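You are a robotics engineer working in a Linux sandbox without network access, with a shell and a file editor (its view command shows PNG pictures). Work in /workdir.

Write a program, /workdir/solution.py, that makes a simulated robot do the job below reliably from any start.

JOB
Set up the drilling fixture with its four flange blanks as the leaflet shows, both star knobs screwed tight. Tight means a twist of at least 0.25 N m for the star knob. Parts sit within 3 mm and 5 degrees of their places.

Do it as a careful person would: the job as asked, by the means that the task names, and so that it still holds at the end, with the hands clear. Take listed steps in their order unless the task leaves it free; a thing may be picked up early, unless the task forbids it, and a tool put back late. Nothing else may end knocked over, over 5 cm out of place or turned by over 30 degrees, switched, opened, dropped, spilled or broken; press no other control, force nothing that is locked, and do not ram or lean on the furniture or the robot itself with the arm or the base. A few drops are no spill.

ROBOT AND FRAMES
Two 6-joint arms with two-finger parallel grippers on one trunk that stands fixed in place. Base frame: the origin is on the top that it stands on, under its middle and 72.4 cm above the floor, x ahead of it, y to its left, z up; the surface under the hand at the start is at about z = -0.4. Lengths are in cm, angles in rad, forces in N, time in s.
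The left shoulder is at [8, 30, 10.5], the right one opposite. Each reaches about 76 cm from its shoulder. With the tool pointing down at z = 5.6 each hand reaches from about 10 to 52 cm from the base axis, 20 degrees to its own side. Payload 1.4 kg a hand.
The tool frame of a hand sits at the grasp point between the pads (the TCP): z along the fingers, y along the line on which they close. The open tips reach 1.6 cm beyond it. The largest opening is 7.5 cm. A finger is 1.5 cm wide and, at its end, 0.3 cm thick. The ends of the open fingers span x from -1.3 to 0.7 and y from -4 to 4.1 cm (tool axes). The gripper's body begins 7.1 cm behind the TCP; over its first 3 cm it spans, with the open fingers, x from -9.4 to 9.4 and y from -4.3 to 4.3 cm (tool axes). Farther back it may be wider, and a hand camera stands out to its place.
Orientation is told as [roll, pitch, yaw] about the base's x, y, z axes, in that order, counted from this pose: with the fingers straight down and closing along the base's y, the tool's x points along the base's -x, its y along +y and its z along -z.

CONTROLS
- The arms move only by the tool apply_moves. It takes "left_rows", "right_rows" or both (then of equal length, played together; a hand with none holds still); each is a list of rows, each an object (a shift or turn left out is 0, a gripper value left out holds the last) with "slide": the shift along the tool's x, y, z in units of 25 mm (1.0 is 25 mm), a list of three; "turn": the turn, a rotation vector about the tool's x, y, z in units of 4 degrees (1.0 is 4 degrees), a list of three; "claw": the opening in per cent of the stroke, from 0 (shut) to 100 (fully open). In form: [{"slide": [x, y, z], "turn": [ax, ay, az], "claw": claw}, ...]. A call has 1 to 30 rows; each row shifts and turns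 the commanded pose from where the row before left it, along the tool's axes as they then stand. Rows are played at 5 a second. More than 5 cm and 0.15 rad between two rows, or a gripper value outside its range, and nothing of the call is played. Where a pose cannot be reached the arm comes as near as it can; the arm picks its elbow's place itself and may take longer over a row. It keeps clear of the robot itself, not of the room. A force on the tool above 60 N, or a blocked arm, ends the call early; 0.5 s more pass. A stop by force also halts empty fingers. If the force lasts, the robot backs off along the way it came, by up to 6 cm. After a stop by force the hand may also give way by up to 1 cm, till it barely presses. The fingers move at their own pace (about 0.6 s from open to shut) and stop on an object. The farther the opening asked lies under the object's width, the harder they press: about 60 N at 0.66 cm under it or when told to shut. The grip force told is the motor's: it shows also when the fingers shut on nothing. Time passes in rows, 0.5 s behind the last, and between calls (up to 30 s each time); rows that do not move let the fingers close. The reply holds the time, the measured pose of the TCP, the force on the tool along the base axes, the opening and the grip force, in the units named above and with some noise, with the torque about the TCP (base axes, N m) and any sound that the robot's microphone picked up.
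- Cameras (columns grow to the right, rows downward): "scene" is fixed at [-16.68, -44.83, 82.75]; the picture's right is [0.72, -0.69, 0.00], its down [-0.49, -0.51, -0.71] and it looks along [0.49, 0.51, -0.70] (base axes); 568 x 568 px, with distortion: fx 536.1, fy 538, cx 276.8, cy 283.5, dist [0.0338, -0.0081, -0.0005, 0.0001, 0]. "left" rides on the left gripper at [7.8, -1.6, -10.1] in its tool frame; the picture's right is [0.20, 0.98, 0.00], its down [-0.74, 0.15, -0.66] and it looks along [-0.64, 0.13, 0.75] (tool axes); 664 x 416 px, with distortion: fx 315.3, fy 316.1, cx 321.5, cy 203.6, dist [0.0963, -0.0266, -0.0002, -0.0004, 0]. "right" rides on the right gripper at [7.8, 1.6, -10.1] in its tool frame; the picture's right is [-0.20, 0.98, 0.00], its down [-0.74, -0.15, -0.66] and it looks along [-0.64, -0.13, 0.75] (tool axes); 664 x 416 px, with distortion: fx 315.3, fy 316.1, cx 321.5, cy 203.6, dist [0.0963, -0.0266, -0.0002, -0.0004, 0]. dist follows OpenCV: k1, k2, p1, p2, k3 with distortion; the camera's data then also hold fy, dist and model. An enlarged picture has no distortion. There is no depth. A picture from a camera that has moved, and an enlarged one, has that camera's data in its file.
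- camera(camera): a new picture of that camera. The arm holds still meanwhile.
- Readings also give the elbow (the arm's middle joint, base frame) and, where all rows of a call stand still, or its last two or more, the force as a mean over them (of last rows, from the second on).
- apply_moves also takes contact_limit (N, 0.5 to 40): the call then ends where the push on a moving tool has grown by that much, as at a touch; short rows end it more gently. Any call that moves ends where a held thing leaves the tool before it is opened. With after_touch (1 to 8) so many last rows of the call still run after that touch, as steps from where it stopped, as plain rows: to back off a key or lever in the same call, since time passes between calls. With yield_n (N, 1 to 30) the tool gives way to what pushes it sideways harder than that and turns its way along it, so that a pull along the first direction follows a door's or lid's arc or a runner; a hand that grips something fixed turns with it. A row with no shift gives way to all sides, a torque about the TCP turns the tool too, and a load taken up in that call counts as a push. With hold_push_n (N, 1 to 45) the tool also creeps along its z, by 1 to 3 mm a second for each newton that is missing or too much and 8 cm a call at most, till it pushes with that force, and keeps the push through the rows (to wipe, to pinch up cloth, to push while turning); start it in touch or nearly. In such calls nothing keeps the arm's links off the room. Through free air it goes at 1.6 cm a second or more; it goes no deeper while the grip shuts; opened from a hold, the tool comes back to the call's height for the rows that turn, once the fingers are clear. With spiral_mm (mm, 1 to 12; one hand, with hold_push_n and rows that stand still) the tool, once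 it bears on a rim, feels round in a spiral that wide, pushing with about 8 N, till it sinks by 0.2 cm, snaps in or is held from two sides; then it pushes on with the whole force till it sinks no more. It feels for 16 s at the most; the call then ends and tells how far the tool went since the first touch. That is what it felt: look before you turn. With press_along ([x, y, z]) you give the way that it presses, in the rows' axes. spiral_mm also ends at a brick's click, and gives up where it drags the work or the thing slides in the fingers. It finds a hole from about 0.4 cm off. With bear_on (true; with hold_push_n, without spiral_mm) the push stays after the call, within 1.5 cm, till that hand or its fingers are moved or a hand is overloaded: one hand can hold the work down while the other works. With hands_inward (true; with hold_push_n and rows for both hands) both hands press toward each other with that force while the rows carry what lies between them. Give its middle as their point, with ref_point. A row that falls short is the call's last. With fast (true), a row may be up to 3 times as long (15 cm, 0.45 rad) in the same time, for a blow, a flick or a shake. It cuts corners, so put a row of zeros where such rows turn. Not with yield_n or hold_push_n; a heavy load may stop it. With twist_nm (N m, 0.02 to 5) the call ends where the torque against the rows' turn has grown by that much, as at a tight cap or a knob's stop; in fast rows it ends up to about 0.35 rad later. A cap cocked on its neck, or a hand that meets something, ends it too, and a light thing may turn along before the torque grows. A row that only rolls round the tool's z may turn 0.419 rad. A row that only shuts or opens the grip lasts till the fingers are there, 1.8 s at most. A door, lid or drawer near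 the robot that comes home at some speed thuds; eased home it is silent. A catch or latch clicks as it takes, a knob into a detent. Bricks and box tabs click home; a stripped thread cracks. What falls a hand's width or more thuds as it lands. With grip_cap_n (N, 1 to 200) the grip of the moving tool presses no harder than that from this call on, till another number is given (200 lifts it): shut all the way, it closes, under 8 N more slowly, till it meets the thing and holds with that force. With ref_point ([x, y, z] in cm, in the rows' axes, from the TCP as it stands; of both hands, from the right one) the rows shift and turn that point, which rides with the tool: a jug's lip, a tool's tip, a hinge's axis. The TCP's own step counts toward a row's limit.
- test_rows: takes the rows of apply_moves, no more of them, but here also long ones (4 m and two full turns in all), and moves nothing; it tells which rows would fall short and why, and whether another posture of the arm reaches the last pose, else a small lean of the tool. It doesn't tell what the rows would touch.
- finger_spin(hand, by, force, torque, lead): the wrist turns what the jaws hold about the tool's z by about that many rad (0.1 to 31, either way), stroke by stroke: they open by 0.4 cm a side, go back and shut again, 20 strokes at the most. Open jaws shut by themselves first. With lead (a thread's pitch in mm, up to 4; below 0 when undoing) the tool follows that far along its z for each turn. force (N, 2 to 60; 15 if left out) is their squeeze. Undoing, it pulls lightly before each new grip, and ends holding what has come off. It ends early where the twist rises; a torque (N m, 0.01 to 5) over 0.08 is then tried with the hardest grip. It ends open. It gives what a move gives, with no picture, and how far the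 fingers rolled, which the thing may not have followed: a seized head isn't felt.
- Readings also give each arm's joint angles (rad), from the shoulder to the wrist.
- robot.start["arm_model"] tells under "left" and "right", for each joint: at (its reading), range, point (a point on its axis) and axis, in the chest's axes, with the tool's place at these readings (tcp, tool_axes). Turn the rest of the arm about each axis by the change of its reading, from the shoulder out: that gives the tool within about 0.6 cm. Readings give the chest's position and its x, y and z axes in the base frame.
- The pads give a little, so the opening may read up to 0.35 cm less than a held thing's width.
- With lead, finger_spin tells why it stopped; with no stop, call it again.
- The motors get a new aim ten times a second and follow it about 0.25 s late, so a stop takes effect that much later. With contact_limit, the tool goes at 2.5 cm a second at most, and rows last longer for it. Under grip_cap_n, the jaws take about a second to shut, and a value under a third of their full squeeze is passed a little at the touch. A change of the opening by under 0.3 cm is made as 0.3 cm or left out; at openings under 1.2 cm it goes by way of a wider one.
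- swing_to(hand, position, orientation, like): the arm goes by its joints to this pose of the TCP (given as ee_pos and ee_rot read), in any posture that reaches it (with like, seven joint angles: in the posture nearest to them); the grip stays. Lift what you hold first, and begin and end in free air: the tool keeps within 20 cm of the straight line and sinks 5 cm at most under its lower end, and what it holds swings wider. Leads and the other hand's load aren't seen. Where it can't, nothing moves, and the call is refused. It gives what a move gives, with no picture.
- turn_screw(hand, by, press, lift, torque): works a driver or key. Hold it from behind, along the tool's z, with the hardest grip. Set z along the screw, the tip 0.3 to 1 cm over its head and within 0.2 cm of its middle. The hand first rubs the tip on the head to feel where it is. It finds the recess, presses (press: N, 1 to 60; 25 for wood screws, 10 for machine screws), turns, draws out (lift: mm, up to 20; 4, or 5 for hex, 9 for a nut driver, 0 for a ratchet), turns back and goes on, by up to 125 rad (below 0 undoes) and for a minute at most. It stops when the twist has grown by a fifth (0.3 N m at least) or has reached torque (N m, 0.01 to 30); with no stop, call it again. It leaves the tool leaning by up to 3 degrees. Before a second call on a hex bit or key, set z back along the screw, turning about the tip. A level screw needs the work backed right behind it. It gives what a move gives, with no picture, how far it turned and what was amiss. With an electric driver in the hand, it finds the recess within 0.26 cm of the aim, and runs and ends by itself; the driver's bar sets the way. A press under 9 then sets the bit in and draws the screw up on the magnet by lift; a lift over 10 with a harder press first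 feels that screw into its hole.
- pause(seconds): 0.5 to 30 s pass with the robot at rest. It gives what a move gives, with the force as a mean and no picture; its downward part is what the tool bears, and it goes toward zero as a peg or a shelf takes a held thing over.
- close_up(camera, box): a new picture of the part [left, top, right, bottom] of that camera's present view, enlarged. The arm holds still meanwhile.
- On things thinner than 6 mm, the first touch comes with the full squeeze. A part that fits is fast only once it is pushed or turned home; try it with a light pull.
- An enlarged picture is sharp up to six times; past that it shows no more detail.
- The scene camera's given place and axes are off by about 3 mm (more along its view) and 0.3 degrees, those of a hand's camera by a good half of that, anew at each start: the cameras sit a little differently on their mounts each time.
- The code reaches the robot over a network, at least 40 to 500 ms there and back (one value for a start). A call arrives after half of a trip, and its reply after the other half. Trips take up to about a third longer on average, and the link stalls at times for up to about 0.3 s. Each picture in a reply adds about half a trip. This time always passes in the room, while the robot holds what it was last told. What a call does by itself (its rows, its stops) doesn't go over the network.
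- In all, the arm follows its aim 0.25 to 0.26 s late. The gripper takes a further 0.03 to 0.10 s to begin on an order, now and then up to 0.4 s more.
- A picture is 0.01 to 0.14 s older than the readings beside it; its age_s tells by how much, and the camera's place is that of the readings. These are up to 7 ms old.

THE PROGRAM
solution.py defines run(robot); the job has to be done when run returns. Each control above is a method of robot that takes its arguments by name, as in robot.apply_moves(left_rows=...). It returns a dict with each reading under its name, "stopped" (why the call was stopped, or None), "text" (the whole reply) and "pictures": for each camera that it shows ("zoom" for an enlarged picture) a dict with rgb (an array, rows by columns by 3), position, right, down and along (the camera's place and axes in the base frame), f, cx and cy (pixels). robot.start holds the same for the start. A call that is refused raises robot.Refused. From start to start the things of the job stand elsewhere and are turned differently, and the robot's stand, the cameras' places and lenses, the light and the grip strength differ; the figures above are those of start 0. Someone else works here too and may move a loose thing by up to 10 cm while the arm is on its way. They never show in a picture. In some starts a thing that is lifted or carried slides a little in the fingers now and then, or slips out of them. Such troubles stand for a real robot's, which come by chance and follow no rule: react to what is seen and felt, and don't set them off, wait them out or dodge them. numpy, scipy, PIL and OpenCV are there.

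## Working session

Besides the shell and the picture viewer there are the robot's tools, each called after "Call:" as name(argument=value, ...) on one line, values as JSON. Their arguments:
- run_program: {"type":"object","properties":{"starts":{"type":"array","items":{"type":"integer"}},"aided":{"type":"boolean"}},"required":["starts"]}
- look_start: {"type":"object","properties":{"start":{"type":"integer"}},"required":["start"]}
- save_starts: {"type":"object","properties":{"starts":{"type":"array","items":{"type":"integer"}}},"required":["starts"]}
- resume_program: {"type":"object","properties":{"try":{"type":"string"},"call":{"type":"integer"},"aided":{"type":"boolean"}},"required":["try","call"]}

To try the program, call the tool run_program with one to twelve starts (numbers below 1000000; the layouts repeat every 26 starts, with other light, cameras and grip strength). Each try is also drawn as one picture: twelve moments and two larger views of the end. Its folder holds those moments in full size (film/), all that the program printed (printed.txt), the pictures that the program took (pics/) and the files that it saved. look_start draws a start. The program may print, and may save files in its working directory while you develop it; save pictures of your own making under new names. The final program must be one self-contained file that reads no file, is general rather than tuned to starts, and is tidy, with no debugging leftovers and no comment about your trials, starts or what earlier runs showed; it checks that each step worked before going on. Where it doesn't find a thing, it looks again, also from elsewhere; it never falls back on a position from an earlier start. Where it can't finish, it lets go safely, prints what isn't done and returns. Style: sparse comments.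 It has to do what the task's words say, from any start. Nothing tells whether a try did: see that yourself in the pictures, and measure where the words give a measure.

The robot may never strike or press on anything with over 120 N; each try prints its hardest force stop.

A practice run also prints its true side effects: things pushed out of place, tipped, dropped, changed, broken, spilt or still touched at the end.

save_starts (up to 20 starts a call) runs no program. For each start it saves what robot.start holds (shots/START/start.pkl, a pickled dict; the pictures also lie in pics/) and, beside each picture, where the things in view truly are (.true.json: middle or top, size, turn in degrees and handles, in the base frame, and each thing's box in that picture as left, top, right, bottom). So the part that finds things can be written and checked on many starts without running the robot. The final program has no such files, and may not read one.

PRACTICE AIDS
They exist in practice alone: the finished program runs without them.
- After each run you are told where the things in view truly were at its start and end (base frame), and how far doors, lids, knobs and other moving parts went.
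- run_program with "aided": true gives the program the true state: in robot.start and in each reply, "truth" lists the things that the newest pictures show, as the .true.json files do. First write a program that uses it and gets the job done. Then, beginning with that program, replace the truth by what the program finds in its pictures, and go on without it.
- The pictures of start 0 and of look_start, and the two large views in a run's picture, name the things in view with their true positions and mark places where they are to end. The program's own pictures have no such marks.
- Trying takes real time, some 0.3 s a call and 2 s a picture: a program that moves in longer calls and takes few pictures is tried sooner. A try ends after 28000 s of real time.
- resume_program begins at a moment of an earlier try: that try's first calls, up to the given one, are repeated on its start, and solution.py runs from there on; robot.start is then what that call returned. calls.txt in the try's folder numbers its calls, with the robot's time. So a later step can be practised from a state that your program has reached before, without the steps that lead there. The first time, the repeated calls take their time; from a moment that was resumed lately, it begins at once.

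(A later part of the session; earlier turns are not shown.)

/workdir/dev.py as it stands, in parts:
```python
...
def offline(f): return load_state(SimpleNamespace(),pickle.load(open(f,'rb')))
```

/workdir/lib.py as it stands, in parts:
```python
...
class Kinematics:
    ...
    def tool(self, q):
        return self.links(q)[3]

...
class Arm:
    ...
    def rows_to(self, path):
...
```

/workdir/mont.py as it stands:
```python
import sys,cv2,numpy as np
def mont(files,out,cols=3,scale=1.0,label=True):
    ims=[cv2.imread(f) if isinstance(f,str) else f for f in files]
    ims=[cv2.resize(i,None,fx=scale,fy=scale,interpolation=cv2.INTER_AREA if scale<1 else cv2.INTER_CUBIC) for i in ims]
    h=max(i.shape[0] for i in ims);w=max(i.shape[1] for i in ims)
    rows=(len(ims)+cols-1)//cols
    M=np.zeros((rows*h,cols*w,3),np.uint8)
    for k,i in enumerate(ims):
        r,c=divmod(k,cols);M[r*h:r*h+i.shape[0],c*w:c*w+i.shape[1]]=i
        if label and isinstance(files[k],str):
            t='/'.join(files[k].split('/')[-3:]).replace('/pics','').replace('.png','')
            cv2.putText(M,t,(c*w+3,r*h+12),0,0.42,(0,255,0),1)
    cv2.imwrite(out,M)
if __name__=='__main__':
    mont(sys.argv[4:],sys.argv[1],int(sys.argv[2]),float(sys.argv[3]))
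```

```bash
cd /workdir && cat src/70_spot.py src/75_survey.py src/65_find.py
```

```text
# ---------------------------------------------------------------- finding the parts

RESTING_TILTS = {'pin': (0, 25, 51, 90, 128), 'ball': (0, 96), 'puck': (0, 90, 180), 'spring': (0, 90),
                 'flange': (0, 25, 90, 132, 180), 'washer': (0, 30, 90), 'knob': (0, 48, 90, 180),
                 'clamp': (0, 39, 90)}


DIRECTIONS = 12


def coarse_scale(kind):
    return 5 if kind == 'clamp' else 9


@functools.lru_cache(None)
def templates(kind, elevation, distance):
    """A part's edges in all its resting poses, seen from the south: column, row and direction of each point."""
    solid, turns, cells, sizes = SOLIDS[kind], [], [], []
    R = about(0, -PI / 2 - elevation * DEG)
    view = View(np.zeros((201, 201, 1), np.uint8), coarse_scale(kind) * distance, (100, 100), frame(-distance * R[:, 2], R))
    for tilt in RESTING_TILTS[kind]:
        headings = range(0, 360, {'clamp': 6, 'ball': 8, 'pin': 10}.get(kind, 15))
        if tilt in (0, 180):
            headings = {'clamp': range(0, 180, 6), 'knob': range(0, 45, 9)}.get(kind, [0])
        for heading in headings:
            turn = about(2, heading * DEG) @ about(0, tilt * DEG)
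            _, uv, across = outline(view, solid, frame(-turn @ solid.middle, turn))
            direction = np.round(np.arctan2(across[:, 1], across[:, 0]) / PI * DIRECTIONS) % DIRECTIONS
            turns.append(turn)
            cells.append(np.c_[np.round(uv - 100), direction][np.linspace(0, len(uv) - 1, 64).astype(int)])
            sizes.append(len(uv) * solid.spacing)
    return np.array(turns), np.array(cells, np.int32), np.array(sizes)


def edge_layers(crop):
    """At half the crop's size: how clearly an edge of each direction passes each pixel."""
    strength = norm(crop.slopes(), axis=2)
    clear = strength / (1 + 0.5 * strength + 0.5 * cv2.dilate(strength, np.ones((3, 3), np.uint8)))
    a = 2 * PI * np.arange(DIRECTIONS) / DIRECTIONS
    layers = np.maximum(crop.slopes() @ np.float32([np.cos(a), np.sin(a)]) / (strength[..., None] + 1e-6), 0) ** 2
    layers = cv2.dilate(layers * clear[..., None], np.ones((3, 3), np.uint8))
    layers = cv2.GaussianBlur(layers, (0, 0), 1.3)[::2, ::2]
    return layers - 0.5 * cv2.GaussianBlur(layers, (0, 0), 4)


def guesses(crop, layers, kind, reach):
    """The resting poses of a part that match the middle of the crop best, with their merits."""
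    scale = coarse_scale(kind)
    sight, distance = crop.pose[:3, 2], crop.f / scale / 2
    turns, cells, sizes = templates(kind, 7 * round(np.arcsin(-sight[2]) / DEG / 7), 18 if distance < 30 else 70)
    way = np.arange(-int(reach * scale), int(reach * scale) + 1)
    spots = np.array([(u, v) for u in way for v in way[u % 2::2]]) + crop.centre.astype(int) // 2
    stride = np.array([DIRECTIONS, DIRECTIONS * layers.shape[1], 1], np.int32)
    scores = np.array([layers.take((spots @ stride[:2])[:, None] + c @ stride, mode='clip').mean(1) for c in cells])
    merits = (scores.max(1) - 0.12 + 0.04 * (turns[:, 2, 2] > 0.99)) * sizes ** 0.5
    bearing = about(2, np.arctan2(crop.pose[1, 0], crop.pose[0, 0]))
    found = []
    for k in np.argsort(-merits)[:16]:
        R = bearing @ turns[k]
        if scores[k].max() > 0.2 and all(angle_between(R[:, 2], pose[:3, 2]) > 0.4 for _, _, pose in found):
            middle = crop.pose[:3, 3] + distance * crop.rays(2 * spots[scores[k].argmax()])
            found.append((merits[k], kind, frame(middle - R @ SOLIDS[kind].middle, R)))
    return found[:5 if kind == 'pin' else 3]


def grounded(room, solid, pose, eye):
    """The poses along the line of sight in which the solid rests on the table, a board or the plate."""
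    middle = apply(pose, solid.middle)
    ray = (middle - eye) / (middle - eye)[2]
    lowest = apply(pose, solid.hull)[:, 2].min()
    tops = [thing.blocks()[0] for thing in room.furniture if thing.kind in ('plate', 'board')]

    def depth(top, level):
        return top.distance(np.r_[(middle + ray * (level - lowest))[:2], top.pose[2, 3]])

    levels = [top.pose[2, 3] + top.half[2] for top in tops]
    levels = [level for top, level in zip(tops, levels) if depth(top, level) < -0.2]
    if not levels or all(depth(top, room.level) > 0 for top in tops):
        levels.append(room.level)
    return [shifted(pose, ray * (level - lowest)) for level in levels]


def swayed(solid, pose, x):
    """The pose shifted, and turned about the solid's middle, along the base's axes."""
    R = rot(x[3:6]) @ pose[:3, :3]
    return frame(apply(pose, solid.middle) + x[:3] - R @ solid.middle, R)


def colours(view, thing):
    """Lower quartile, median and upper quartile of the thing's tones; lightness counts from its surroundings."""
    middle = apply(inverse(view.pose), thing.centre())
    way = np.linspace(-1.4, 1.4, 27) * thing.solid.reach
    uv = view.pixels(middle + np.array(list(itertools.product(way, way, [0]))))
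    uv = uv[view.shows(uv)]
    back = inverse(thing.pose)
    behind = view.pose[:3, 3] + view.rays(uv) * (middle[2] + 2 * thing.solid.reach)
    own = thing.solid.hides(apply(back, behind), apply(back, view.pose[:3, 3]))
    if own.all() or not own.any():
        return np.zeros((3, 3))
    tones = sample(view.tones(1.0), uv)
    return np.percentile(tones[own] - [np.percentile(tones[~own, 0], 70), 0, 0], [20, 50, 80], axis=0).T


def looks_like(kind, tones):
    light, red, yellow = tones
    grey = -0.25 < yellow[0] < 0.27 and -0.17 < red[0] < 0.24
    return {'pin': grey and light[0] < -0.12, 'puck': yellow[2] > 0.5 and 0.1 < red[2] < 0.7,
            'spring': yellow[0] > 0.6 and red[1] < 0.6, 'knob': red[0] > 0.27 and red[1] > 0.75 * yellow[1],
            'clamp': yellow[1] < -0.14 and red[0] < -0.05}.get(kind, grey and light[1] > -0.7)


def refit(view, thing, covers, sigma=(0.5, 0.5, 0.3, 0.12, 0.12, 0.2), span=0.3, last_width=None):
    """Fits a part's pose to the picture; 'score' is the share of its edges that are there."""
    solid, pose = thing.solid, thing.pose
    scale = view.f / norm(thing.centre() - view.pose[:3, 3])
    fit = fit_edges(lambda x: staged(view, view.pose, [Thing(thing.kind, swayed(solid, pose, x))], covers),
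                    sigma, span * scale, last_width=last_width or max(0.9, 0.045 * scale))
    found = Thing(thing.kind, swayed(solid, pose, fit.x))
    found.score, found.eye = fit.weakest, view.pose[:3, 3]
    found.shown = fit.count / max(len(solid.edges(apply(inverse(found.pose), view.pose[:3, 3]))[0]), 1)
    evidence = fit.weakest - 0.25 + 0.05 * (found.pose[2, 2] > 0.95)
    facing = abs(found.pose[:3, 2] @ unit(found.eye - found.centre()))
    if facing < 0.3 and thing.kind in ('washer', 'clamp') or facing > 0.93 and thing.kind == 'ball':
        evidence *= 0.4
    found.merit = evidence * (fit.count * solid.spacing) ** 0.5
    found.quality = evidence * min(found.shown, 1) ** 2
    return found


def identify(room, view, point, kinds, reach=1.7):
    """The part that the picture shows near the point, if any."""
    crop = view.facing(point, reach + 3.3, 18)
    layers = edge_layers(crop)
    found = [(*guess, crop) for kind in kinds if kind != 'clamp' for guess in guesses(crop, layers, kind, reach)]
    if 'clamp' in kinds and (len(kinds) == 1 or np.percentile(crop.tones(1.0)[60:-60, 60:-60, 2], 15) < -0.12):
        crop = view.facing(point, 13, 10)
        found += [(*guess, crop) for guess in guesses(crop, edge_layers(crop), 'clamp', 6.5)]
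    found = sorted((guess for guess in found if looks_like(guess[1], colours(guess[3], Thing(*guess[1:3])))),
                   key=lambda guess: -guess[0])
    scale = np.clip(view.f / norm(point - view.pose[:3, 3]), 12, 24)
    best = None
    for merit, kind, guess, _ in found[:8]:
        if merit < 0.55 * found[0][0]:
            break
        for pose in grounded(room, SOLIDS[kind], guess, view.pose[:3, 3]):
            near = view.facing(Thing(kind, pose).centre(), 1.4 * SOLIDS[kind].reach, scale)
            thing = refit(near, Thing(kind, pose), room.near(Thing(kind, pose)))
            thing.tones, thing.coarse = colours(near, thing), merit
            if looks_like(kind, thing.tones) and (best is None or thing.merit > best.merit):
                best = thing
    if best:
        best.quality *= min(1, view.f / norm(point - view.pose[:3, 3]) / 12)
    return best


def notable_points(room, view):
    """Places on the table where edges of many directions meet."""
    scale = view.f / norm(view.on_level(np.array(view.free.shape[::-1]) * [0.5, 0.4], room.level) - view.pose[:3, 3])
    field = view.edge_field(0.7)
    found = np.zeros((0, 3))
    for blur in (0.9 * max(scale, 6), 0.55 * max(scale, 6)):
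        variety = cv2.GaussianBlur(norm(field, axis=2), (0, 0), blur) - norm(cv2.GaussianBlur(field, (0, 0), blur), axis=2)
        variety -= np.median(variety[view.free > 0]) if view.free.any() else 0
        peaks = np.argwhere((variety == cv2.dilate(variety, np.ones((5, 5)))) & (variety > 0.8 / max(blur, 9)))
        for peak in peaks[np.argsort(-variety[tuple(peaks.T)])]:
            point = view.on_level(peak[::-1], room.level + 1.5)
            if (norm(found - point, axis=1) > 1.8).all():
                found = np.vstack([found, point])
    sharp = view.f / norm(found - view.pose[:3, 3], axis=1) > 5
    return found[sharp & room.is_open(found)]


def in_line(view, thing, point, margin):
    """Whether the point lies before or behind the thing."""
    hull = cv2.convexHull(np.float32(view.project(apply(thing.pose, thing.solid.hull))))
    inward = cv2.pointPolygonTest(hull, tuple(view.project(point)), True)
    return inward > -margin * view.f / norm(point - view.pose[:3, 3])


def search(room, view, kinds, known=()):
    """The parts that the picture shows besides the known ones."""
    view, found, kept = room.bare(view), [], []
    for point in notable_points(room, view):
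        if not any(in_line(view, thing, point, 0.6) for thing in known):
            thing = identify(room, view, point, kinds)
            if thing and thing.score > 0.38 and thing.shown > 0.3:
                found.append(thing)
    for thing in sorted(found, key=lambda t: -t.merit):
        if not any(in_line(view, other, thing.centre(), 0.1) for other in [*known, *kept]):
            kept.append(thing)
    return kept


# ---------------------------------------------------------------- keeping track of the parts

COUNTS = {'pin': 4, 'ball': 1, 'puck': 1, 'spring': 2, 'flange': 4, 'clamp': 2, 'washer': 2, 'knob': 2}


def crossing(first, second):
    """Where the lines of sight of two sightings pass each other, and how closely."""
    rays = unit([first.centre() - first.eye, second.centre() - second.eye])
    A = rays.T * [1, -1]
    along = np.linalg.solve(A.T @ A + 0.02 * np.eye(2), A.T @ (second.centre() - first.centre()))
    ends = np.array([first.centre(), second.centre()]) + np.clip(along, -2.6, 2.6)[:, None] * rays
    return ends.mean(0), norm(ends[0] - ends[1])


class Survey:
    """Gathers sightings from all cameras and keeps the likeliest ones as the room's loose parts."""
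    SURE, SETTLED = 0.16, 0.5

    def __init__(self, rig):
        self.rig, self.room, self.sightings = rig, rig.room, []
        cells = np.array(list(itertools.product(np.arange(-63, 64, 3.0), np.arange(-45, 43, 3.0), [-PLATE_HEIGHT])))
        cells[(abs(cells[:, :2]) < np.divide(PLATE_SIZE, 2)).all(1), 2] = 0
        cells = cells[self.room.is_open(apply(self.room.plate, cells))]
        self.cells = apply(self.room.plate, cells)
        self.likely = np.exp(-(cells[:, 0] / 50) ** 4 - (cells[:, 1] / 33) ** 4) + 0.02
        self.unseen = self.likely.copy()

    def wanted(self, kind):
        taken = self.room.fitted + [arm.held for arm in self.rig.arms if arm.held]
        return COUNTS[kind] - sum(thing.kind == kind for thing in taken)

    def missing(self):
        return [kind for kind in COUNTS if
                sum(thing.kind == kind and thing.weight > self.SURE for thing in self.room.loose) < self.wanted(kind)]

    def choose(self):
        self.room.loose = chosen = []
        for thing in sorted(self.sightings, key=lambda t: -t.weight):
            if sum(other.kind == thing.kind for other in chosen) < self.wanted(thing.kind) and not any(
                    block.distance(thing.centre()) < -0.1 or norm(other.centre()[:2] - thing.centre()[:2]) < 1
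                    for other in chosen for block in other.blocks()):
                chosen.append(thing)

    def add(self, thing):
        thing.weight = thing.quality
        for other in self.sightings:
            middle, gap = crossing(thing, other)
            if other.kind == thing.kind and gap < 1.1:
                apart = norm(thing.centre() - other.centre())
                other.weight = other.weight + thing.weight if norm(thing.eye - other.eye) > 3 else max(other.weight, thing.weight)
                if thing.quality > other.quality:
                    other.pose, other.quality, other.eye = thing.pose, thing.quality, thing.eye
                if apart > 1:
                    other.pose = shifted(other.pose, middle - other.centre())
                break
        else:
            self.sightings.append(thing)
        self.choose()

    def forget(self, thing):
        self.sightings = [other for other in self.sightings if other is not thing and (
            other in self.room.loose or norm(other.centre() - thing.centre()) > 3)]
        self.choose()

    def doubt(self, point, radius):
        """Marks the surroundings of a point as not yet seen."""
        self.unseen = np.maximum(self.unseen, 2 * np.exp(-(norm(self.cells - point, axis=1) / radius) ** 2))

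    def visible(self, view):
        eye = view.pose[:3, 3]
        ring = self.cells[:, None] + np.array([(1.5, 0, 0), (-1.5, 0, 0), (0, 1.5, 0), (0, -1.5, 0), (0, 0, 3)])
        shown = view.shows(view.project(ring)).all(1) & (apply(inverse(view.pose), self.cells)[:, 2] > 8)
        lines = self.cells[:, None] + np.array([1, 2.5, 4])[:, None] * unit(eye - self.cells)[:, None]
        for thing in self.room.furniture:
            if thing.kind in ('plate', 'board'):
                shown &= (thing.blocks()[0].distance(lines + 0.5 * EZ) > 0).all(1) | (
                    thing.blocks()[0].distance(self.cells + 0.5 * EZ) < 0)
        return shown * np.clip(view.f / norm(self.cells - eye, axis=1) / 7 - 0.65, 0, 0.9)

    def note(self, view):
        known = [thing for thing in self.room.loose if thing.weight > self.SETTLED]
        for thing in search(self.room, view, [kind for kind in COUNTS if self.wanted(kind)], known):
            self.add(thing)
        self.unseen *= 1 - self.visible(self.room.bare(view))

    def from_above(self):
        """Searches enlarged scene pictures of what is not yet seen."""
        waiting = self.unseen * self.room.bare(self.rig.overlook()).shows(self.rig.scene.project(self.cells + EZ))
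        while waiting.max() > 0.3 and self.missing():
            uv = self.rig.scene.project(self.cells)
            middle = np.argmax((cdist(uv, uv, 'chebyshev') < 80) @ waiting)
            view = self.rig.overlook(self.cells[middle], 100 / self.rig.scene.f * apply(
                inverse(self.rig.scene.pose), self.cells[middle])[2])
            self.note(view)
            waiting[(abs(uv - uv[middle]) < 80).all(1)] = 0
        for thing in list(self.room.loose):
            if thing.weight < self.SURE:
                self.note(self.rig.overlook(thing.centre(), 2 * thing.solid.reach))

    def from_nearby(self):
        """Takes a hand camera to where it sees most of what is not yet seen."""
        options = []
        for cell in self.rig.random.choice(len(self.cells), 6, p=self.unseen ** 2 / (self.unseen ** 2).sum()):
            for arm in self.rig.arms:
                for q in arm.viewpoints(self.cells[cell], 20, 40, 100)[:6]:
                    options.append((self.unseen @ self.visible(arm.outlook(q)) / (1 + 0.1 * abs(q - arm.q).max()), arm, q))
        for _, arm, q in sorted(options, key=lambda option: -option[0])[:5]:
            with contextlib.suppress(Trouble):
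                self.rig.use(arm)
                arm.travel(q)
                return self.note(arm.look())
        return None

    def complete(self, kinds=tuple(COUNTS), views=14):
        """Looks on until all parts of these kinds are found."""
        for _ in range(views):
            if set(kinds) & set(self.missing()):
                self.from_nearby()
        return not set(kinds) & set(self.missing())


def find_fixture(rig):
    for choice in (0, 2, 5, 7):
        for arm in rig.arms:
            arm.rest = arm.resting_postures()[choice]
            arm.park()
        whole = rig.overlook()
        plate = find_plate(rig, whole)
        if plate is not None:
            return plate, whole
    raise Trouble('the fixture plate is not in sight')


def look_round(rig):
    """Finds the furniture, calibrates both arms on the plate and takes stock of the parts."""
    room = rig.room
    for arm in rig.arms:
        arm.swing(arm.q - [0, 0.1, 0, 0, 0, 0])
    room.plate, whole = find_fixture(rig)
    room.level = room.plate[2, 3] - PLATE_HEIGHT
    fixed = room.furniture = fixture(room.plate) + [find_leaflet(room, [whole])]
    places = [apply(room.plate, (28 * side, 7, -1)) for _, side in BOARDS]
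    boards = [find_board(room, rig.overlook(place, 22), *board) for place, board in zip(places, BOARDS)]
    views = []
    for arm in sorted(rig.arms, key=lambda a: -norm(a.true.base - room.plate[:3, 3])):
        views += arm.calibrate()
        for k, place in enumerate(places):
            for q in arm.viewpoints(place, 30, 45)[:2]:
                if boards[k][0] < 0.5:
                    with contextlib.suppress(Trouble):
                        arm.travel(q)
                        boards[k] = max(boards[k], find_board(room, arm.look(), *BOARDS[k]), key=lambda pair: pair[0])
        arm.park()
    room.origin = np.mean([arm.calibration.values[:3] for arm in rig.arms], axis=0)
    room.furniture = fixed + [board for score, board in boards if score > 0.25]
    survey = Survey(rig)
    survey.from_above()
    for view in views:
        if survey.missing():
            survey.note(view)
    survey.complete()
    room.unknown_height = 0
    return survey


# ---------------------------------------------------------------- finding the furniture

def turned_onto(view, things):
    """The camera's pose, turned so that the edges of the things fall on those in the picture."""
    wide = View(np.zeros((1200, 1200, 1), np.uint8), view.f, (600, 600), view.pose)
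    found = [(pose, outline(wide, solid, pose, others)) for _, _, solid, pose, others in staged(wide, view.pose, things)]
    points = np.vstack([apply(inverse(view.pose) @ pose, edges[0]) for pose, edges in found]).astype(np.float32)
    normals = doubled(np.vstack([edges[2] for _, edges in found])).astype(np.float32)
    field, best = view.edge_field(3), []
    for roll in np.arange(-9, 9.1, 1.5):
        turns = Rotation.from_rotvec(np.array(list(itertools.product(*[np.arange(-9, 9.1, 0.9)] * 2, [roll]))) * DEG)
        scores = (sample(field, view.pixels(points @ turns.as_matrix())) * normals).sum((1, 2))
        best.append((scores.max(), turns[int(scores.argmax())].as_matrix()))
    return view.pose @ frame(R=max(best, key=lambda pair: pair[0])[1])


def sweep(view, solid, origin, xs, ys, turns, keep=10):
    """The poses, out of a grid round the origin, in which the solid matches the picture best."""
    field, found = view.edge_field(1.6), []
    bands = np.array_split(ys, int(np.ptp(ys) / 25) + 1)
    for R, band in itertools.product(turns, bands):
        spots = apply(origin, [(x, y, 0) for x in xs for y in band])
        pose = frame(spots.mean(0), origin[:3, :3] @ R)
        points, along = solid.edges(apply(inverse(pose), view.pose[:3, 3]))
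        points, along = (v[::len(points) // 70 + 1] @ pose[:3, :3].T for v in (points, along))
        tangents = view.project(pose[:3, 3] + points + 0.01 * along) - view.project(pose[:3, 3] + points)
        uv = view.pixels(np.float32(apply(inverse(view.pose), spots))[:, None] + np.float32(points @ view.pose[:3, :3]))
        scores = -sample(field, uv).reshape(len(spots), -1) @ doubled(unit(tangents)).ravel()
        scores /= view.shows(uv).sum(1) + 0.4 * len(points)
        found.append((scores.max(), frame(spots[scores.argmax()], pose[:3, :3])))
    return [pose for _, pose in sorted(found, key=lambda pair: -pair[0])[:keep]]


def slid(pose, x):
    """The pose shifted by the first three values and turned about the vertical by the fourth."""
    return frame(pose[:3, 3] + x[:3], about(2, x[3]) @ pose[:3, :3])


def settle_on_table(views, make, pose, height_doubt, span=4):
    fit = fit_edges(lambda x: [item for view in views for item in staged(view, view.pose, make(slid(pose, x)))],
                    [1, 1, height_doubt, 0.06], span)
    return fit, slid(pose, fit.x)


def find_plate(rig, whole):
    guesses = sweep(whole, PLATE, frame([0, 0, rig.room.level + PLATE_HEIGHT]), np.arange(20, 52, 0.7), np.arange(-44, 44, 0.7),
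                    about(2, np.arange(-180, 0, 4) * DEG))
    tried = [settle_on_table([whole], fixture, pose, 0.6) for pose in guesses]
    for _, pose in sorted(tried, key=lambda pair: -pair[0].score * pair[0].count / (pair[0].count + 100))[:3]:
        fit, pose = settle_on_table([rig.overlook(pose[:3, 3], 17)], fixture, pose, 1.0, 6)
        if fit.score > 0.5 and fit.count > 120:
            return pose
    return None


def find_leaflet(room, views):
    origin = room.plate @ frame([0, 0, -PLATE_HEIGHT])
    guesses = sweep(views[0], LEAFLET, origin, np.arange(-22, 22, 0.8), np.arange(13, 36, 0.7),
                    about(2, np.arange(-30, 31, 2.5) * DEG) @ about(0, 60 * DEG))
    tried = [settle_on_table(views, lambda at: [Thing('leaflet', at, LEAFLET)], pose, 0.1) for pose in guesses]
    fit, pose = max(tried, key=lambda pair: pair[0].score * pair[0].count / (pair[0].count + 60))
    return Thing('leaflet', pose, LEAFLET)


def find_board(room, view, solid, side):
    origin = room.plate @ frame([28 * side, 7, -PLATE_HEIGHT])
    guesses = sweep(view.facing(origin[:3, 3], 26, 6), solid, origin, np.arange(-9, 9, 0.6), np.arange(-12, 12, 0.6),
                    about(2, np.arange(-45, 46, 5) * DEG), 4)
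    tried = [settle_on_table([view], lambda at: [Thing('board', at, solid)], pose, 0.1, 7) for pose in guesses]
    fit, pose = max(tried, key=lambda pair: pair[0].weakest * pair[0].count / (pair[0].count + 40))
    return fit.weakest * fit.count / (fit.count + 20), Thing('board', pose, solid)
```

```bash
cd /workdir && cat exp/state.py exp/dbg.py exp/e6.py exp/e7.py exp/e8.py build.py ed.py dev.py ov.py; ls runs | tail -30
```

```text
import pickle, time, os, traceback
KIND={'locating pin':'pin','flange blank':'flange','tooling ball':'ball','brass setting puck':'puck','lift spring':'spring','bridge clamp':'clamp','thick washer':'washer','star knob':'knob'}
def dump_state(rig,survey,full=True):
    room=rig.room;th=lambda t:{k:v for k,v in vars(t).items() if k not in('solid','seat')}
    return dict(start=dict(rig.robot.start) if full else None,level=room.level,origin=room.origin,plate=room.plate,furn=[(t.kind,t.pose,[b[0] for b in BOARDS].index(t.solid) if t.kind=='board' else None) for t in room.furniture],
      fitted=[th(t) for t in room.fitted],sightings=[th(t) for t in survey.sightings],unseen=survey.unseen,
      arms=[dict(cal={k:v for k,v in vars(a.calibration).items() if k not in('nominal','kinematics')},held=a.held and th(a.held),**{k:getattr(a,k) for k in('q','heading','command','lead','bias','rest','parked','opening')}) for a in rig.arms])
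def load_state(robot,S):
    robot.start=S['start'];rig=Rig(robot);room=rig.room
    def th(d):
        t=Thing(d['kind'],d['pose']);vars(t).update(d);return t
    room.level,room.origin,room.plate,room.unknown_height=S['level'],S['origin'],S['plate'],0
    room.furniture=[Thing(k,p,BOARDS[b][0] if k=='board' else dict(plate=PLATE,stud=STUD,leaflet=LEAFLET)[k]) for k,p,b in S['furn']]
    room.fitted=[th(d) for d in S['fitted']]
    for a,d in zip(rig.arms,S['arms']):
        d=dict(d);vars(a.calibration).update(d.pop('cal'));a.true.base=a.nominal.base+a.calibration.values[:3];h=d.pop('held');a.held=h and th(h);vars(a).update(d)
    s=Survey(rig);s.sightings=[th(d) for d in S['sightings']];s.unseen=S['unseen'];s.choose()
    return rig,s
class Dbg:
    """Logs calls and overlays while developing."""
    def __init__(s,rig):
        s.rig=rig;s.f=open('log.txt','w',buffering=1);s.n=0;s.time=0;s.k=0;s.truth=[];s.fits=[];os.makedirs('ov',exist_ok=True);np.set_printoptions(precision=3,suppress=True,linewidth=200)
        call=rig.call
        def spy(c,**k):
            r=call(c,**k);s.n+=1;s.time=r.get('time',s.time);s.truth=r.get('truth',s.truth)
            if 'time' in r: s.reply=r
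            if r.get('stopped'): s.log('STOP',r['stopped'])
            for l in r.get('text','').split('\n'):
                if 'sound' in l.lower() or 'microphone' in l.lower(): s.log('SOUND',l[:150])
            return r
        rig.call=spy
    def log(s,*a): print(s.n,'%.0fs'%s.time,*[' '.join(str(x).replace('[',' ').replace(']',';').split()) if isinstance(x,np.ndarray) else x for x in a],file=s.f)
    def show(s,view,things,text):
        sc=240/max(view.rgb.shape[:2]) if view.rgb.shape[0]==view.rgb.shape[1] else 1
        im=cv2.resize((255*(view.rgb[...,::-1]/255.)**.7).astype(np.uint8),None,fx=sc,fy=sc,interpolation=cv2.INTER_CUBIC)
        for t,c in things:
            for u in (outline(view,t.solid,t.pose,[(o.solid,o.pose) for o in c])[1]+.5)*sc-.5: cv2.circle(im,tuple(np.round(u*16).astype(int)),10,(0,255,0),-1,cv2.LINE_AA,4)
        t='%d %s'%(s.n,text);cv2.putText(im,t,(2,11),0,.4,(0,0,0),3);cv2.putText(im,t,(2,11),0,.4,(255,255,255),1)
        cv2.imwrite('ov/%04d_%s.jpg'%(s.n,text.split()[0]),im)
    def wrap(s,name,before=None,after=None,owner=None):
        f=getattr(owner,name) if owner else globals()[name]
        def g(*a,**k):
            if before: before(*a,**k)
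            r=f(*a,**k)
            if after: after(r,*a,**k)
            return r
        if owner: setattr(owner,name,g)
        else: globals()[name]=g
    def hook(s):
        L=s.log;mm=lambda e:np.r_[e[:3]*10,e[3:]/DEG].round(1)
        def rf(r,view,thing,covers,*a,**k): r._v=(view,covers);s.last=r
        s.wrap('refit',after=rf)
        def sh(r,tag):
            v,c=vars(r).pop('_v');s.show(v,[(r,c)],'%s %s %.2f %.1f'%(tag,r.kind,r.score,r.shown));s.fits.append(dict(n=s.n,tag=tag,kind=r.kind,pose=r.pose,png=cv2.imencode('.png',v.rgb)[1],free=cv2.imencode('.png',v.free)[1],f=v.f,c=v.centre,vpose=v.pose))
        def idf(r,room,view,point,kinds,*a):
            if len(kinds)==1 and a:
                if r: L('  spot',r.kind,'%.2f %.2f'%(r.score,r.shown),'moved',(r.centre()-point).round(2),'tilt %.0f'%(angle_between(r.pose[:3,2],EZ)/DEG),'low %.2f'%(apply(r.pose,r.solid.hull)[:,2].min()-room.level));sh(r,'spot')
                else: s.show(view,[],'spot none')
            elif r: vars(r).pop('_v',0)
        s.wrap('identify',after=idf)
        lean=lambda h:np.arctan2(-h[0,2],-h[2,2])/DEG
        def pk(sv,m): s.move=m;L('PICK',m.source.kind,m.arm.name,m.source.centre().round(1),'lean %.0f w %.1f price %.1f'%(lean(m.hold),m.width,m.price),'->',apply(inverse(s.rig.room.plate),m.target.centre()).round(1))
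        s.wrap('pick',before=pk)
        def mh0(arm): s.h0=arm.held.pose
        def mh(r,arm): L('  held %.2f %.2f'%(s.last.score,s.last.shown),'change',mm(np.r_[arm.held.pose[:3,3]-s.h0[:3,3],rotvec(arm.held.pose[:3,:3]@s.h0[:3,:3].T)]),'vs plan',(10*(arm.held.pose[:3,3]-s.move.hold[:3,3])).round(1),'open',arm.opening);sh(s.last,'held')
        s.wrap('measure_held',mh0,mh)
        s.wrap('settle',after=lambda r,a,p,t:L('  settle',mm(difference(p,a.pose()))),owner=Arm)
        def sp0(a,view,**k): s.p0=a.pose()
        def sp(r,a,view,**k):
            if not s.rig.room.unknown_height:
                L('    plate',r and '%.2f %d'%(r.score,r.count),'corr',mm(difference(s.p0,a.pose()))[:3],*(['off',mm(misfit(a,s.seat,s.seat.depth))] if a.held and getattr(s,'seat',0) else []))
                if not r or k.get('learn',True): s.show(view,[(t,s.rig.room.fitted) for t in fixture(s.rig.room.plate)],'plate')
        s.wrap('sight_plate',sp0,sp,owner=Arm)
        def en(a,seat): s.seat=seat
        s.wrap('engage',en)
        def ls(r,a,by): L('  lowered %.2f'%by,mm(misfit(a,s.seat,s.seat.depth)),'F',s.reply[a.name+'_contact_force'])
        s.wrap('lower_shoulder',after=ls)
        s.moves=[]
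        def pl0(a,path,*x,**k): s.m0=dict(n=s.n,arm=a.name,q0=a.q,c0=a.command,cmd=np.array(path),lead=a.lead.copy(),want=vars(s).pop('want',None),held=bool(a.held))
        s.wrap('play',pl0,lambda r,a,*x,**k:s.moves.append(dict(s.m0,q1=a.q)),owner=Arm)
        s.wrap('move',lambda a,path,*x:setattr(s,'want',np.array(path)),owner=Arm)
        s.sh=sh;s.mm=mm
import pickle, time, os, traceback
KIND={'locating pin':'pin','flange blank':'flange','tooling ball':'ball','brass setting puck':'puck','lift spring':'spring','bridge clamp':'clamp','thick washer':'washer','star knob':'knob'}
def dump_state(rig,survey):
    room=rig.room;th=lambda t:{k:v for k,v in vars(t).items() if k!='solid'}
    return dict(start={k:v for k,v in rig.robot.start.items()},level=room.level,origin=room.origin,plate=room.plate,furn=[(t.kind,t.pose,[b[0] for b in BOARDS].index(t.solid) if t.kind=='board' else None) for t in room.furniture],
      fitted=[th(t) for t in room.fitted],sightings=[th(t) for t in survey.sightings],unseen=survey.unseen,
      arms=[dict(cal={k:v for k,v in vars(a.calibration).items() if k not in('nominal','kinematics')},held=a.held and th(a.held),**{k:getattr(a,k) for k in('q','heading','command','lead','bias','rest','parked','opening')}) for a in rig.arms])
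def run(robot):
    cv2.setNumThreads(1);t0=time.time();c0=time.process_time()
    rig=Rig(robot);room=rig.room;truth={};call=rig.call;n=[0,0]
    def spy(c,**k):
        r=call(c,**k);n[0]+=c=='close_up'
        for t in r.get('truth',[]): truth[(t['name'],tuple(np.round(np.array(t['centre'])/1.5)))]=t
        return r
    rig.call=spy;near=Survey.from_nearby
    def fn(s): n[1]+=1;return near(s)
    Survey.from_nearby=fn
    try:
        s=look_round(rig)
        pickle.dump(dict(truth=truth,**dump_state(rig,s)),open('state.pkl','wb'))
        T=[t for t in truth.values() if t['name'] in KIND];odd=[]
        for f in room.loose:
            c=[t for t in T if KIND[t['name']]==f.kind]
            t=min(c,key=lambda t:norm(f.centre()-t['centre'])) if c else None
            d=norm(f.centre()-t['centre']) if t else 99;tilt=angle_between(f.pose[:3,2],EZ)/DEG
            if f.kind=='knob' and d>4 and f.weight>.3: continue
            if d>1.3 or abs(tilt-t['tilt'])>12 or f.weight<.2: odd.append('%s d%.1f T%.0f/%s w%.2f'%(f.kind,d,tilt,t and t['tilt'],f.weight))
        print('missing',s.missing(),'boards',len(room.furniture)-4,'pics,near',n,odd)
    except Exception: print(traceback.format_exc()[-500:])
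    print('real',round(time.time()-t0),'cpu',round(time.process_time()-c0))
import glob
def run(robot):
    cv2.setNumThreads(1);t0=time.time();n=os.getcwd().split('start')[-1].split('_')[0]
    rig,survey=load_state(robot,pickle.load(open('/workdir/runs/012_start%s/state.pkl'%n,'rb')));D=Dbg(rig);D.hook();room=rig.room
    def lg(a,rise):
        a.sight_plate(a.look(),learn=False);measure_held(a);D.log('  SEATED',a.held.kind,D.mm(misfit(a,D.seat,0)),'tool',(10*misfit(a,D.seat,0)[:3]@a.pose()[:3,:3]).round(1))
    D.wrap('let_go',lg)
    try:
        for kind,ats,z,d in STEPS[:5]:
            seats=[Seat(room.plate,kind,at,z,d) for at in ats]
            for _ in range(len(seats)+2):
                if not seats: break
                survey.complete([kind]);m=next_move(rig,seats)
                if m.price>50: print('no move',kind);break
                try: pick(survey,m)
                except Trouble as e:
                    D.log('TROUBLE',e);print(e)
                    if m.arm.held: raise
                    continue
                f=fit(m.arm,m.target);seats.remove(m.target);D.log('  DONE %.2f %.2f'%(f.score,f.shown),D.mm(difference(m.target.pose,f.pose)));D.sh(f,'done')
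    except Exception: print(traceback.format_exc()[-200:])
    pickle.dump(D.fits,open('fits.pkl','wb'));pickle.dump(D.moves,open('moves.pkl','wb'));print('real',round(time.time()-t0))
def run(robot):
    cv2.setNumThreads(1);now=robot.start
    rig,survey=load_state(robot,pickle.load(open('/workdir/runs/012_start0/state.pkl','rb')));room=rig.room;log=[]
    r=rig.call('pause',seconds=.5);a=rig.arms[0];a.swing(a.q)
    room.loose=[t for t in room.loose if norm(t.centre()-[29.6,31.2,1.3])>2]
    pin=Thing('pin',room.plate@frame([7,4.5,-1.4]));room.fitted.append(pin)
    def rec(tag,v,**k): log.append(dict(tag=tag,png=cv2.imencode('.png',v.rgb)[1],free=cv2.imencode('.png',v.free)[1],f=v.f,c=v.centre,pose=v.pose,**k));return v
    rec('scene',rig.overlook(pin.centre(),5))
    Q=a.viewpoints(pin.centre(),15,22,3000);C=a.true.tool(Q)@a.calibration.mount;S=unit(C[:,:3,3]-pin.centre());chosen=[S[:,2].argmin()]
    for _ in range(5): chosen.append(cdist(S,S[chosen]).min(1).argmax())
    for k in chosen:
        try: a.travel(Q[k],7.5)
        except Trouble as e: continue
        v=a.look();f=a.sight_plate(v);rec('wide',v,score=f and f.score);z=a.look(pin.centre(),3);z.pose=v.pose;rec('zoom',z)
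    pickle.dump(log,open('log.pkl','wb'))
    print([t for t in now['truth'] if 'pin' in t['name']][:1])
import sys,glob
def source(extra=()):
    return ''.join(open(f).read() for f in sorted(glob.glob('/workdir/src/*.py')))+''.join('\n\n'+open(f).read() for f in extra)
if __name__=='__main__':
    open('/workdir/lib.py','w').write(source())
    open('/workdir/solution.py','w').write(source(sys.argv[1:]))
    compile(open('/workdir/solution.py').read(),'solution.py','exec')
def sub(f,a,b,n=1):
    import glob
    f=glob.glob('/workdir/src/'+f+'*')[0] if f[0].isdigit() else f
    s=open(f).read();assert a in s,(f,a);open(f,'w').write(s.replace(a,b,n))
def between(f,a,b,new):
    """replaces from the start of a up to (not including) b"""
    import glob
    f=glob.glob('/workdir/src/'+f+'*')[0] if f[0].isdigit() else f
    s=open(f).read();i=s.index(a);j=s.index(b,i+1) if b else len(s);open(f,'w').write(s[:i]+new+s[j:])
import sys;sys.path.insert(0,'/workdir')
from lib import *
from mont import mont
import pickle,time,json,glob,os
np.set_printoptions(precision=3,suppress=True,linewidth=170)
def mkview(p): return View(p['rgb'],p['f'],(p['cx'],p['cy']),camera_pose(p))
def draw(view,items,scale=1,gamma=0.8,col=(0,255,0),text=None):
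    im=cv2.resize((255*(view.rgb[...,::-1]/255.)**gamma).astype(np.uint8),None,fx=scale,fy=scale,interpolation=cv2.INTER_CUBIC)
    for it in items:
        _,uv,n=outline(view,it[0],it[1],it[2] if len(it)>2 else ())
        for u in (uv+.5)*scale-.5: cv2.circle(im,tuple(np.round(u*16).astype(int)),12,col,-1,cv2.LINE_AA,4)
    if text: 
        for i,t in enumerate(text.split('\n')): cv2.putText(im,t,(2,11+12*i),0,.4,(0,0,0),3);cv2.putText(im,t,(2,11+12*i),0,.4,(255,255,255),1)
    return im
def rawview(S):
    K=np.array([[S['f'],0,S['cx']],[0,S['fy'],S['cy']],[0,0,1]]);K2=K.copy();K2[1,1]=K[0,0]
    return View(cv2.undistort(S['rgb'],K,np.array(S['dist']),None,K2),S['f'],(S['cx'],S['cy']),camera_pose(S))
def eepose(r,h): return frame(r[h+'_ee_pos'],Rotation.from_euler('xyz',r[h+'_ee_rot']).as_matrix()@TOOL_DOWN)
class Still:
    """Offline stand-in that crops the start pictures."""
    class Refused(Exception): pass
    def __init__(s,n): s.start=pickle.load(open(f'/workdir/shots/{n}/start.pkl','rb'))
    def close_up(s,camera,box):
        v=rawview(s.start['pictures'][camera]);l,t,r,b=map(int,box)
        return {'pictures':{'zoom':dict(rgb=v.rgb[t:b,l:r],f=v.f,cx=v.centre[0]-l,cy=v.centre[1]-t)}}
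def loadview(f):
    p=json.load(open(f[:-3]+'json'));p['rgb']=cv2.imread(f)[...,::-1].copy();return mkview(p)
KIND={'locating pin':'pin','flange blank':'flange','tooling ball':'ball','brass setting puck':'puck','lift spring':'spring','bridge clamp':'clamp','thick washer':'washer','star knob':'knob'}
def logview(e): return View(cv2.imdecode(e['png'],1),e['f'],e['c'],e['pose'],cv2.imdecode(e['free'],0))
def loadrun(d):
    log=pickle.load(open(d+'/log.pkl','rb'));I=log[0];room=Room();room.plate=I['plate'];room.level=room.plate[2,3]-PLATE_HEIGHT
    room.furniture=fixture(room.plate)+[Thing('leaflet',I['furn'][3],LEAFLET)]+[Thing('board',p,b[0]) for p,b in zip(I['furn'][4:],BOARDS)]
    return room,I,log[1:]
RUNS=[0,1,3,8,13,14,15,17,19,24]
exec(open('/workdir/exp/state.py').read())
def offline(f): return load_state(SimpleNamespace(),pickle.load(open(f,'rb')))
# ov.py dir first last [pattern]: montage of the overlays
import sys,glob,cv2,os
from mont import mont
F=[f for f in sorted(glob.glob(f'runs/{sys.argv[1]}/ov/*{sys.argv[4] if len(sys.argv)>4 else ""}.jpg')) if int(sys.argv[2])<=int(os.path.basename(f)[:4])<=int(sys.argv[3])]
I=[cv2.imread(f) for f in F];I=[cv2.resize(i,None,fx=240/i.shape[0],fy=240/i.shape[0],interpolation=cv2.INTER_AREA) for i in I]
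import numpy as np
rows=[[]]
for i in I:
    if sum(j.shape[1] for j in rows[-1])+i.shape[1]>1700: rows.append([])
    rows[-1].append(i)
W=max(sum(j.shape[1] for j in r) for r in rows)
cv2.imwrite('/tmp/a.png',np.vstack([np.hstack(r+[np.zeros((240,W-sum(j.shape[1] for j in r),3),np.uint8)]) for r in rows]))
001_start0
005_start0
006_start0
006_start1
006_start15
006_start5
007_start0
007_start15
008_start15
009_start15
010_start13
010_start24
011_start0
011_start1
011_start13
011_start14
011_start15
011_start17
011_start19
011_start24
011_start3
011_start8
012_start0
012_start15
012_start24
012_start3
013_start0
014_start0
015_start0
016_start0
```

```bash
cd /workdir && ls runs/016_start0 && grep -n "STOP" -B6 -A14 runs/016_start0/log.txt | cut -c1-220 | head -50; sed -n 130,145p runs/016_start0/calls.txt | cut -c1-330
```

```text
calls.txt
film
film.png
fits.pkl
log.txt
moves.pkl
ov
pics
printed.txt
solution.py
53-90 203s     plate 0.83 218 corr -0.2 0. 0.6; off 0.6 -0.6 13.7 -0.1 -0.2 -0. ;
54-91 203s   held 0.59 0.76 change -0.2 -0.1 0.1 0.2 -0.4 -0.1; vs plan 0.3 -0. -0.2; open 3.1
55-91 203s   SEATED pin 0.3 -0.5 -0.3 0.2 0.1 0. ; tool -0.4 -0.4 0.4;
56-94 207s     plate 0.81 267 corr -0.4 0.3 0.1;
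57-95 207s   DONE 0.77 1.00 -0.3 0.5 0. 0. 0.1 -0. ;
58-95 207s PICK pin left 13.5 35.5 1.3; lean -23 w 3.1 price 5.4 -> 7. 4.5 0.5;
59:96 211s STOP stopped in row 12 (left hand): the arm was blocked (arm near the robot's body); the commanded pose is now the measured one
60-97 212s TROUBLE the left arm fell short: stopped in row 12 (left hand): the arm was blocked (arm near the robot's body); the commanded pose is now the measured one
61-97 212s PICK pin left 13.5 35.5 1.3; lean -23 w 3.1 price 5.4 -> 7. 4.5 0.5;
62-99 213s   spot pin 0.84 1.00 moved 0.12 -0.05 -0.09; tilt 1 low 0.01
63-101 216s   spot pin 0.85 1.00 moved -0.07 -0.02 0.01; tilt 1 low 0.03
64-105 222s   settle -11.1 2.4 -3.2 -1.3 -2.1 -2.8;
65-108 227s TROUBLE the fingers missed the pin
66-108 227s PICK pin left 13.6 35.4 1.2; lean -23 w 3.1 price 5.3 -> 7. 4.5 0.5;
67-111 229s TROUBLE the pin is not where it was
68-111 229s PICK ball left 43.8 56.1 1.8; lean 15 w 2.2 price 1.8 -> 0. -4.5 1.2;
69-113 236s   spot ball 0.77 0.86 moved -0.14 -0.09 -0.14; tilt 1 low -0.20
70-115 239s   spot ball 0.75 1.00 moved 0.11 -0.15 0. ; tilt 1 low -0.20
71-119 247s   settle -12.8 -2.2 -21.3 1. -3.4 -2.3;
72-122 252s TROUBLE the fingers missed the ball
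73-122 252s PICK ball left 43.8 55.9 1.7; lean 15 w 2.2 price 1.8 -> 0. -4.5 1.2;
130 202.9 s apply_moves
131 203.0 s close_up
132 203.2 s close_up
133 205.2 s apply_moves
134 207.0 s apply_moves
135 207.2 s close_up
136 207.4 s close_up
137 211.0 s apply_moves
138 211.8 s swing_to
139 213.1 s apply_moves
140 213.2 s close_up
141 215.8 s apply_moves
142 215.9 s close_up
143 218.2 s apply_moves
144 219.0 s apply_moves
145 220.5 s apply_moves
```

View /workdir/start0/pics/000_scene.png

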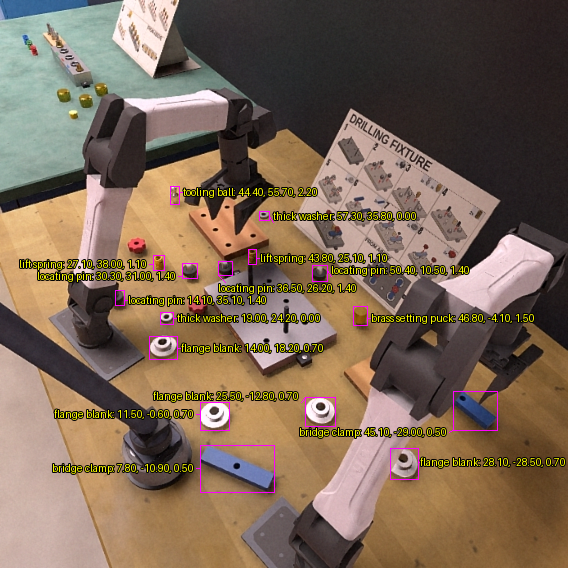

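```bash
cd /workdir && cat > t_a.py <<'E'
from dev import *
M=pickle.load(open('runs/016_start0/moves.pkl','rb'))
rig,s=offline('runs/012_start0/state.pkl');a=rig.arms[0]
print(a.nominal.low,a.nominal.high)
for m in M:
    if 93<=m['n']<=104 or (m['arm']=='right' and m['n']>96 and m['n']<150):
        print(m['n'],m['arm'],'q0',m['q0'],'c0',m['c0'],'\n   cmd',m['cmd'][-1],len(m['cmd']),'q1',m['q1'],'lag',m['cmd'][-1]-m['q1'])
        if m['n']==95:
            print(m['cmd']);a.command=m['c0'];rows=a.rows_to(list(m['cmd']));print(len(rows));
            for k in (9,10,11,12): print(k+1,rows[k][1],a.nominal.tool(rows[k][1])[:3,3])
            print(a.nominal.tool(m['q1'])[:3,3])
E
python t_a.py | head -70
```

```text
[-3.019 -1.536  0.035 -1.536 -1.536 -2.059] [2.583 2.059 3.054 1.536 1.536 2.059]
95 left q0 [-0.84   0.241  1.777  0.934  0.16   0.502] c0 [-0.842  0.216  1.761  0.945  0.158  0.504] 
   cmd [-0.145 -0.284  2.413  1.381  0.25  -0.643] 3 q1 [-0.188 -0.251  2.376  1.335  0.229 -0.52 ] lag [ 0.043 -0.033  0.038  0.046  0.022 -0.122]
[[-0.841  0.099  1.773  0.93   0.159  0.503]
 [-0.163 -0.274  2.397  1.37   0.249 -0.613]
 [-0.145 -0.284  2.413  1.381  0.25  -0.643]]
11
10 [-0.163 -0.274  2.397  1.37   0.249 -0.613] [14.559 35.23   7.919]
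11 [-0.145 -0.284  2.413  1.381  0.25  -0.643] [13.907 35.602  7.906]Traceback (most recent call last):
  File "/workdir/t_a.py", line 10, in <module>
    for k in (9,10,11,12): print(k+1,rows[k][1],a.nominal.tool(rows[k][1])[:3,3])
                                     ~~~~^^^
IndexError: list index out of range
```

```bash
cd /workdir && sed -i 's/for k in (9,10,11,12)/for k in (8,9,10)/' t_a.py && python t_a.py | tail -n +8 | cut -c1-170 | head -40
```

```text
9 [-0.238 -0.232  2.328  1.321  0.239 -0.489] [17.242 33.384  7.969]
10 [-0.163 -0.274  2.397  1.37   0.249 -0.613] [14.559 35.23   7.919]
11 [-0.145 -0.284  2.413  1.381  0.25  -0.643] [13.907 35.602  7.906]
[15.535 34.2    7.55 ]
97 left q0 [-0.188 -0.251  2.376  1.335  0.229 -0.52 ] c0 [-0.192 -0.251  2.375  1.339  0.228 -0.529] 
   cmd [-0.146 -0.281  2.416  1.38   0.252 -0.642] 2 q1 [-0.178 -0.257  2.377  1.342  0.23  -0.559] lag [ 0.032 -0.024  0.039  0.038  0.022 -0.083]
99 left q0 [-0.178 -0.257  2.377  1.342  0.23  -0.559] c0 [-0.146 -0.281  2.416  1.38   0.252 -0.642] 
   cmd [-0.152 -0.171  2.525  1.166  0.236 -0.63 ] 5 q1 [-0.177 -0.164  2.483  1.157  0.228 -0.565] lag [ 0.025 -0.007  0.041  0.009  0.008 -0.065]
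101 left q0 [-0.177 -0.164  2.483  1.157  0.228 -0.565] c0 [-0.152 -0.171  2.525  1.166  0.236 -0.63 ] 
   cmd [-0.147 -0.184  2.553  1.124  0.254 -0.641] 4 q1 [-0.177 -0.164  2.512  1.117  0.23  -0.569] lag [ 0.03  -0.02   0.041  0.008  0.024 -0.071]
102 left q0 [-0.177 -0.164  2.512  1.117  0.23  -0.569] c0 [-0.147 -0.184  2.553  1.124  0.254 -0.641] 
   cmd [-0.141 -0.19   2.556  1.161  0.256 -0.644] 1 q1 [-0.173 -0.164  2.515  1.117  0.23  -0.569] lag [ 0.032 -0.026  0.041  0.044  0.026 -0.075]
103 left q0 [-0.173 -0.164  2.515  1.117  0.23  -0.569] c0 [-0.141 -0.19   2.556  1.161  0.256 -0.644] 
   cmd [-0.138 -0.193  2.559  1.167  0.26  -0.649] 1 q1 [-0.174 -0.164  2.517  1.117  0.23  -0.569] lag [ 0.035 -0.028  0.042  0.05   0.03  -0.08 ]
104 left q0 [-0.174 -0.164  2.517  1.117  0.23  -0.569] c0 [-0.138 -0.193  2.559  1.167  0.26  -0.649] 
   cmd [-0.138 -0.195  2.562  1.172  0.264 -0.652] 1 q1 [-0.174 -0.164  2.517  1.117  0.23  -0.569] lag [ 0.035 -0.031  0.045  0.055  0.033 -0.083]
126 right q0 [-2.1    0.315  1.248  1.301 -0.     0.   ] c0 [-2.107  0.284  1.265  1.287 -0.014 -0.011] 
   cmd [ 0.184  0.434  1.416  1.087 -0.378 -1.158] 2 q1 [ 0.201  0.378  1.404  1.114 -0.349 -1.152] lag [-0.017  0.055  0.012 -0.026 -0.03  -0.007]
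128 right q0 [ 0.201  0.378  1.404  1.114 -0.349 -1.152] c0 [ 0.184  0.434  1.416  1.087 -0.378 -1.158] 
   cmd [-2.107  0.284  1.235  1.313  0.014  0.011] 2 q1 [-2.103  0.338  1.243  1.312  0.011  0.014] lag [-0.004 -0.054 -0.008  0.001  0.003 -0.003]
132 right q0 [-2.103  0.338  1.243  1.312  0.012  0.014] c0 [-2.107  0.284  1.235  1.313  0.014  0.011] 
   cmd [ 0.585  0.625  1.207  0.878 -0.028  0.004] 2 q1 [ 0.607  0.564  1.211  0.906 -0.014 -0.011] lag [-0.023  0.061 -0.003 -0.028 -0.014  0.015]
135 right q0 [ 0.607  0.564  1.211  0.906 -0.014 -0.011] c0 [ 0.585  0.625  1.207  0.878 -0.028  0.004] 
   cmd [ 0.581  0.641  1.35   0.737 -0.023  0.004] 7 q1 [ 0.607  0.581  1.331  0.767 -0.018 -0.007] lag [-0.026  0.061  0.018 -0.031 -0.005  0.011]
137 right q0 [ 0.607  0.581  1.331  0.767 -0.018 -0.007] c0 [ 0.581  0.641  1.35   0.737 -0.023  0.004] 
   cmd [ 0.577  0.649  1.381  0.699 -0.027  0.013] 8 q1 [ 0.606  0.583  1.368  0.726 -0.021 -0.003] lag [-0.029  0.066  0.013 -0.027 -0.006  0.017]
138 right q0 [ 0.606  0.583  1.368  0.726 -0.021 -0.003] c0 [ 0.577  0.649  1.381  0.699 -0.027  0.013] 
   cmd [ 0.571  0.652  1.353  0.697 -0.024 -0.003] 1 q1 [ 0.604  0.587  1.362  0.724 -0.021 -0.003] lag [-0.033  0.065 -0.009 -0.027 -0.003  0.001]
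139 right q0 [ 0.604  0.587  1.362  0.724 -0.021 -0.003] c0 [ 0.571  0.652  1.353  0.697 -0.024 -0.003] 
   cmd [ 0.568  0.655  1.38   0.696 -0.024 -0.002] 1 q1 [ 0.6    0.588  1.363  0.721 -0.021 -0.005] lag [-0.032  0.067  0.017 -0.025 -0.002  0.003]
140 right q0 [ 0.6    0.588  1.363  0.721 -0.021 -0.005] c0 [ 0.568  0.655  1.38   0.696 -0.024 -0.002] 
   cmd [ 0.568  0.66   1.382  0.714 -0.024 -0.004] 1 q1 [ 0.6    0.59   1.363  0.721 -0.026 -0.005] lag [-0.033  0.071  0.019 -0.007  0.002  0.001]
141 right q0 [ 0.6    0.59   1.363  0.721 -0.026 -0.005] c0 [ 0.568  0.66   1.382  0.714 -0.024 -0.004] 
   cmd [ 0.593  0.598  1.366  0.714 -0.029 -0.004] 1 q1 [ 0.609  0.584  1.359  0.72  -0.04  -0.003] lag [-0.016  0.013  0.007 -0.007  0.011 -0.001]
142 right q0 [ 0.609  0.584  1.359  0.72  -0.04  -0.003] c0 [ 0.593  0.598  1.366  0.714 -0.029 -0.004] 
   cmd [ 0.602  0.593  1.363  0.713 -0.043 -0.002] 1 q1 [ 0.616  0.583  1.36   0.721 -0.042 -0.003] lag [-0.015  0.009  0.003 -0.008 -0.001  0.001]
143 right q0 [ 0.616  0.583  1.36   0.721 -0.042 -0.003] c0 [ 0.602  0.593  1.363  0.713 -0.043 -0.002] 
   cmd [ 0.568  0.64   1.208  0.898 -0.009  0.016] 3 q1 [ 0.602  0.584  1.225  0.892 -0.024  0.   ] lag [-0.034  0.055 -0.017  0.006  0.015  0.016]
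144 right q0 [ 0.602  0.584  1.225  0.892 -0.024  0.   ] c0 [ 0.568  0.64   1.208  0.898 -0.009  0.016] 
   cmd [ 0.568  0.64   1.206  0.863 -0.007  0.018] 2 q1 [ 0.6    0.584  1.218  0.883 -0.016  0.002] lag [-0.032  0.055 -0.012 -0.021  0.009  0.016]
```

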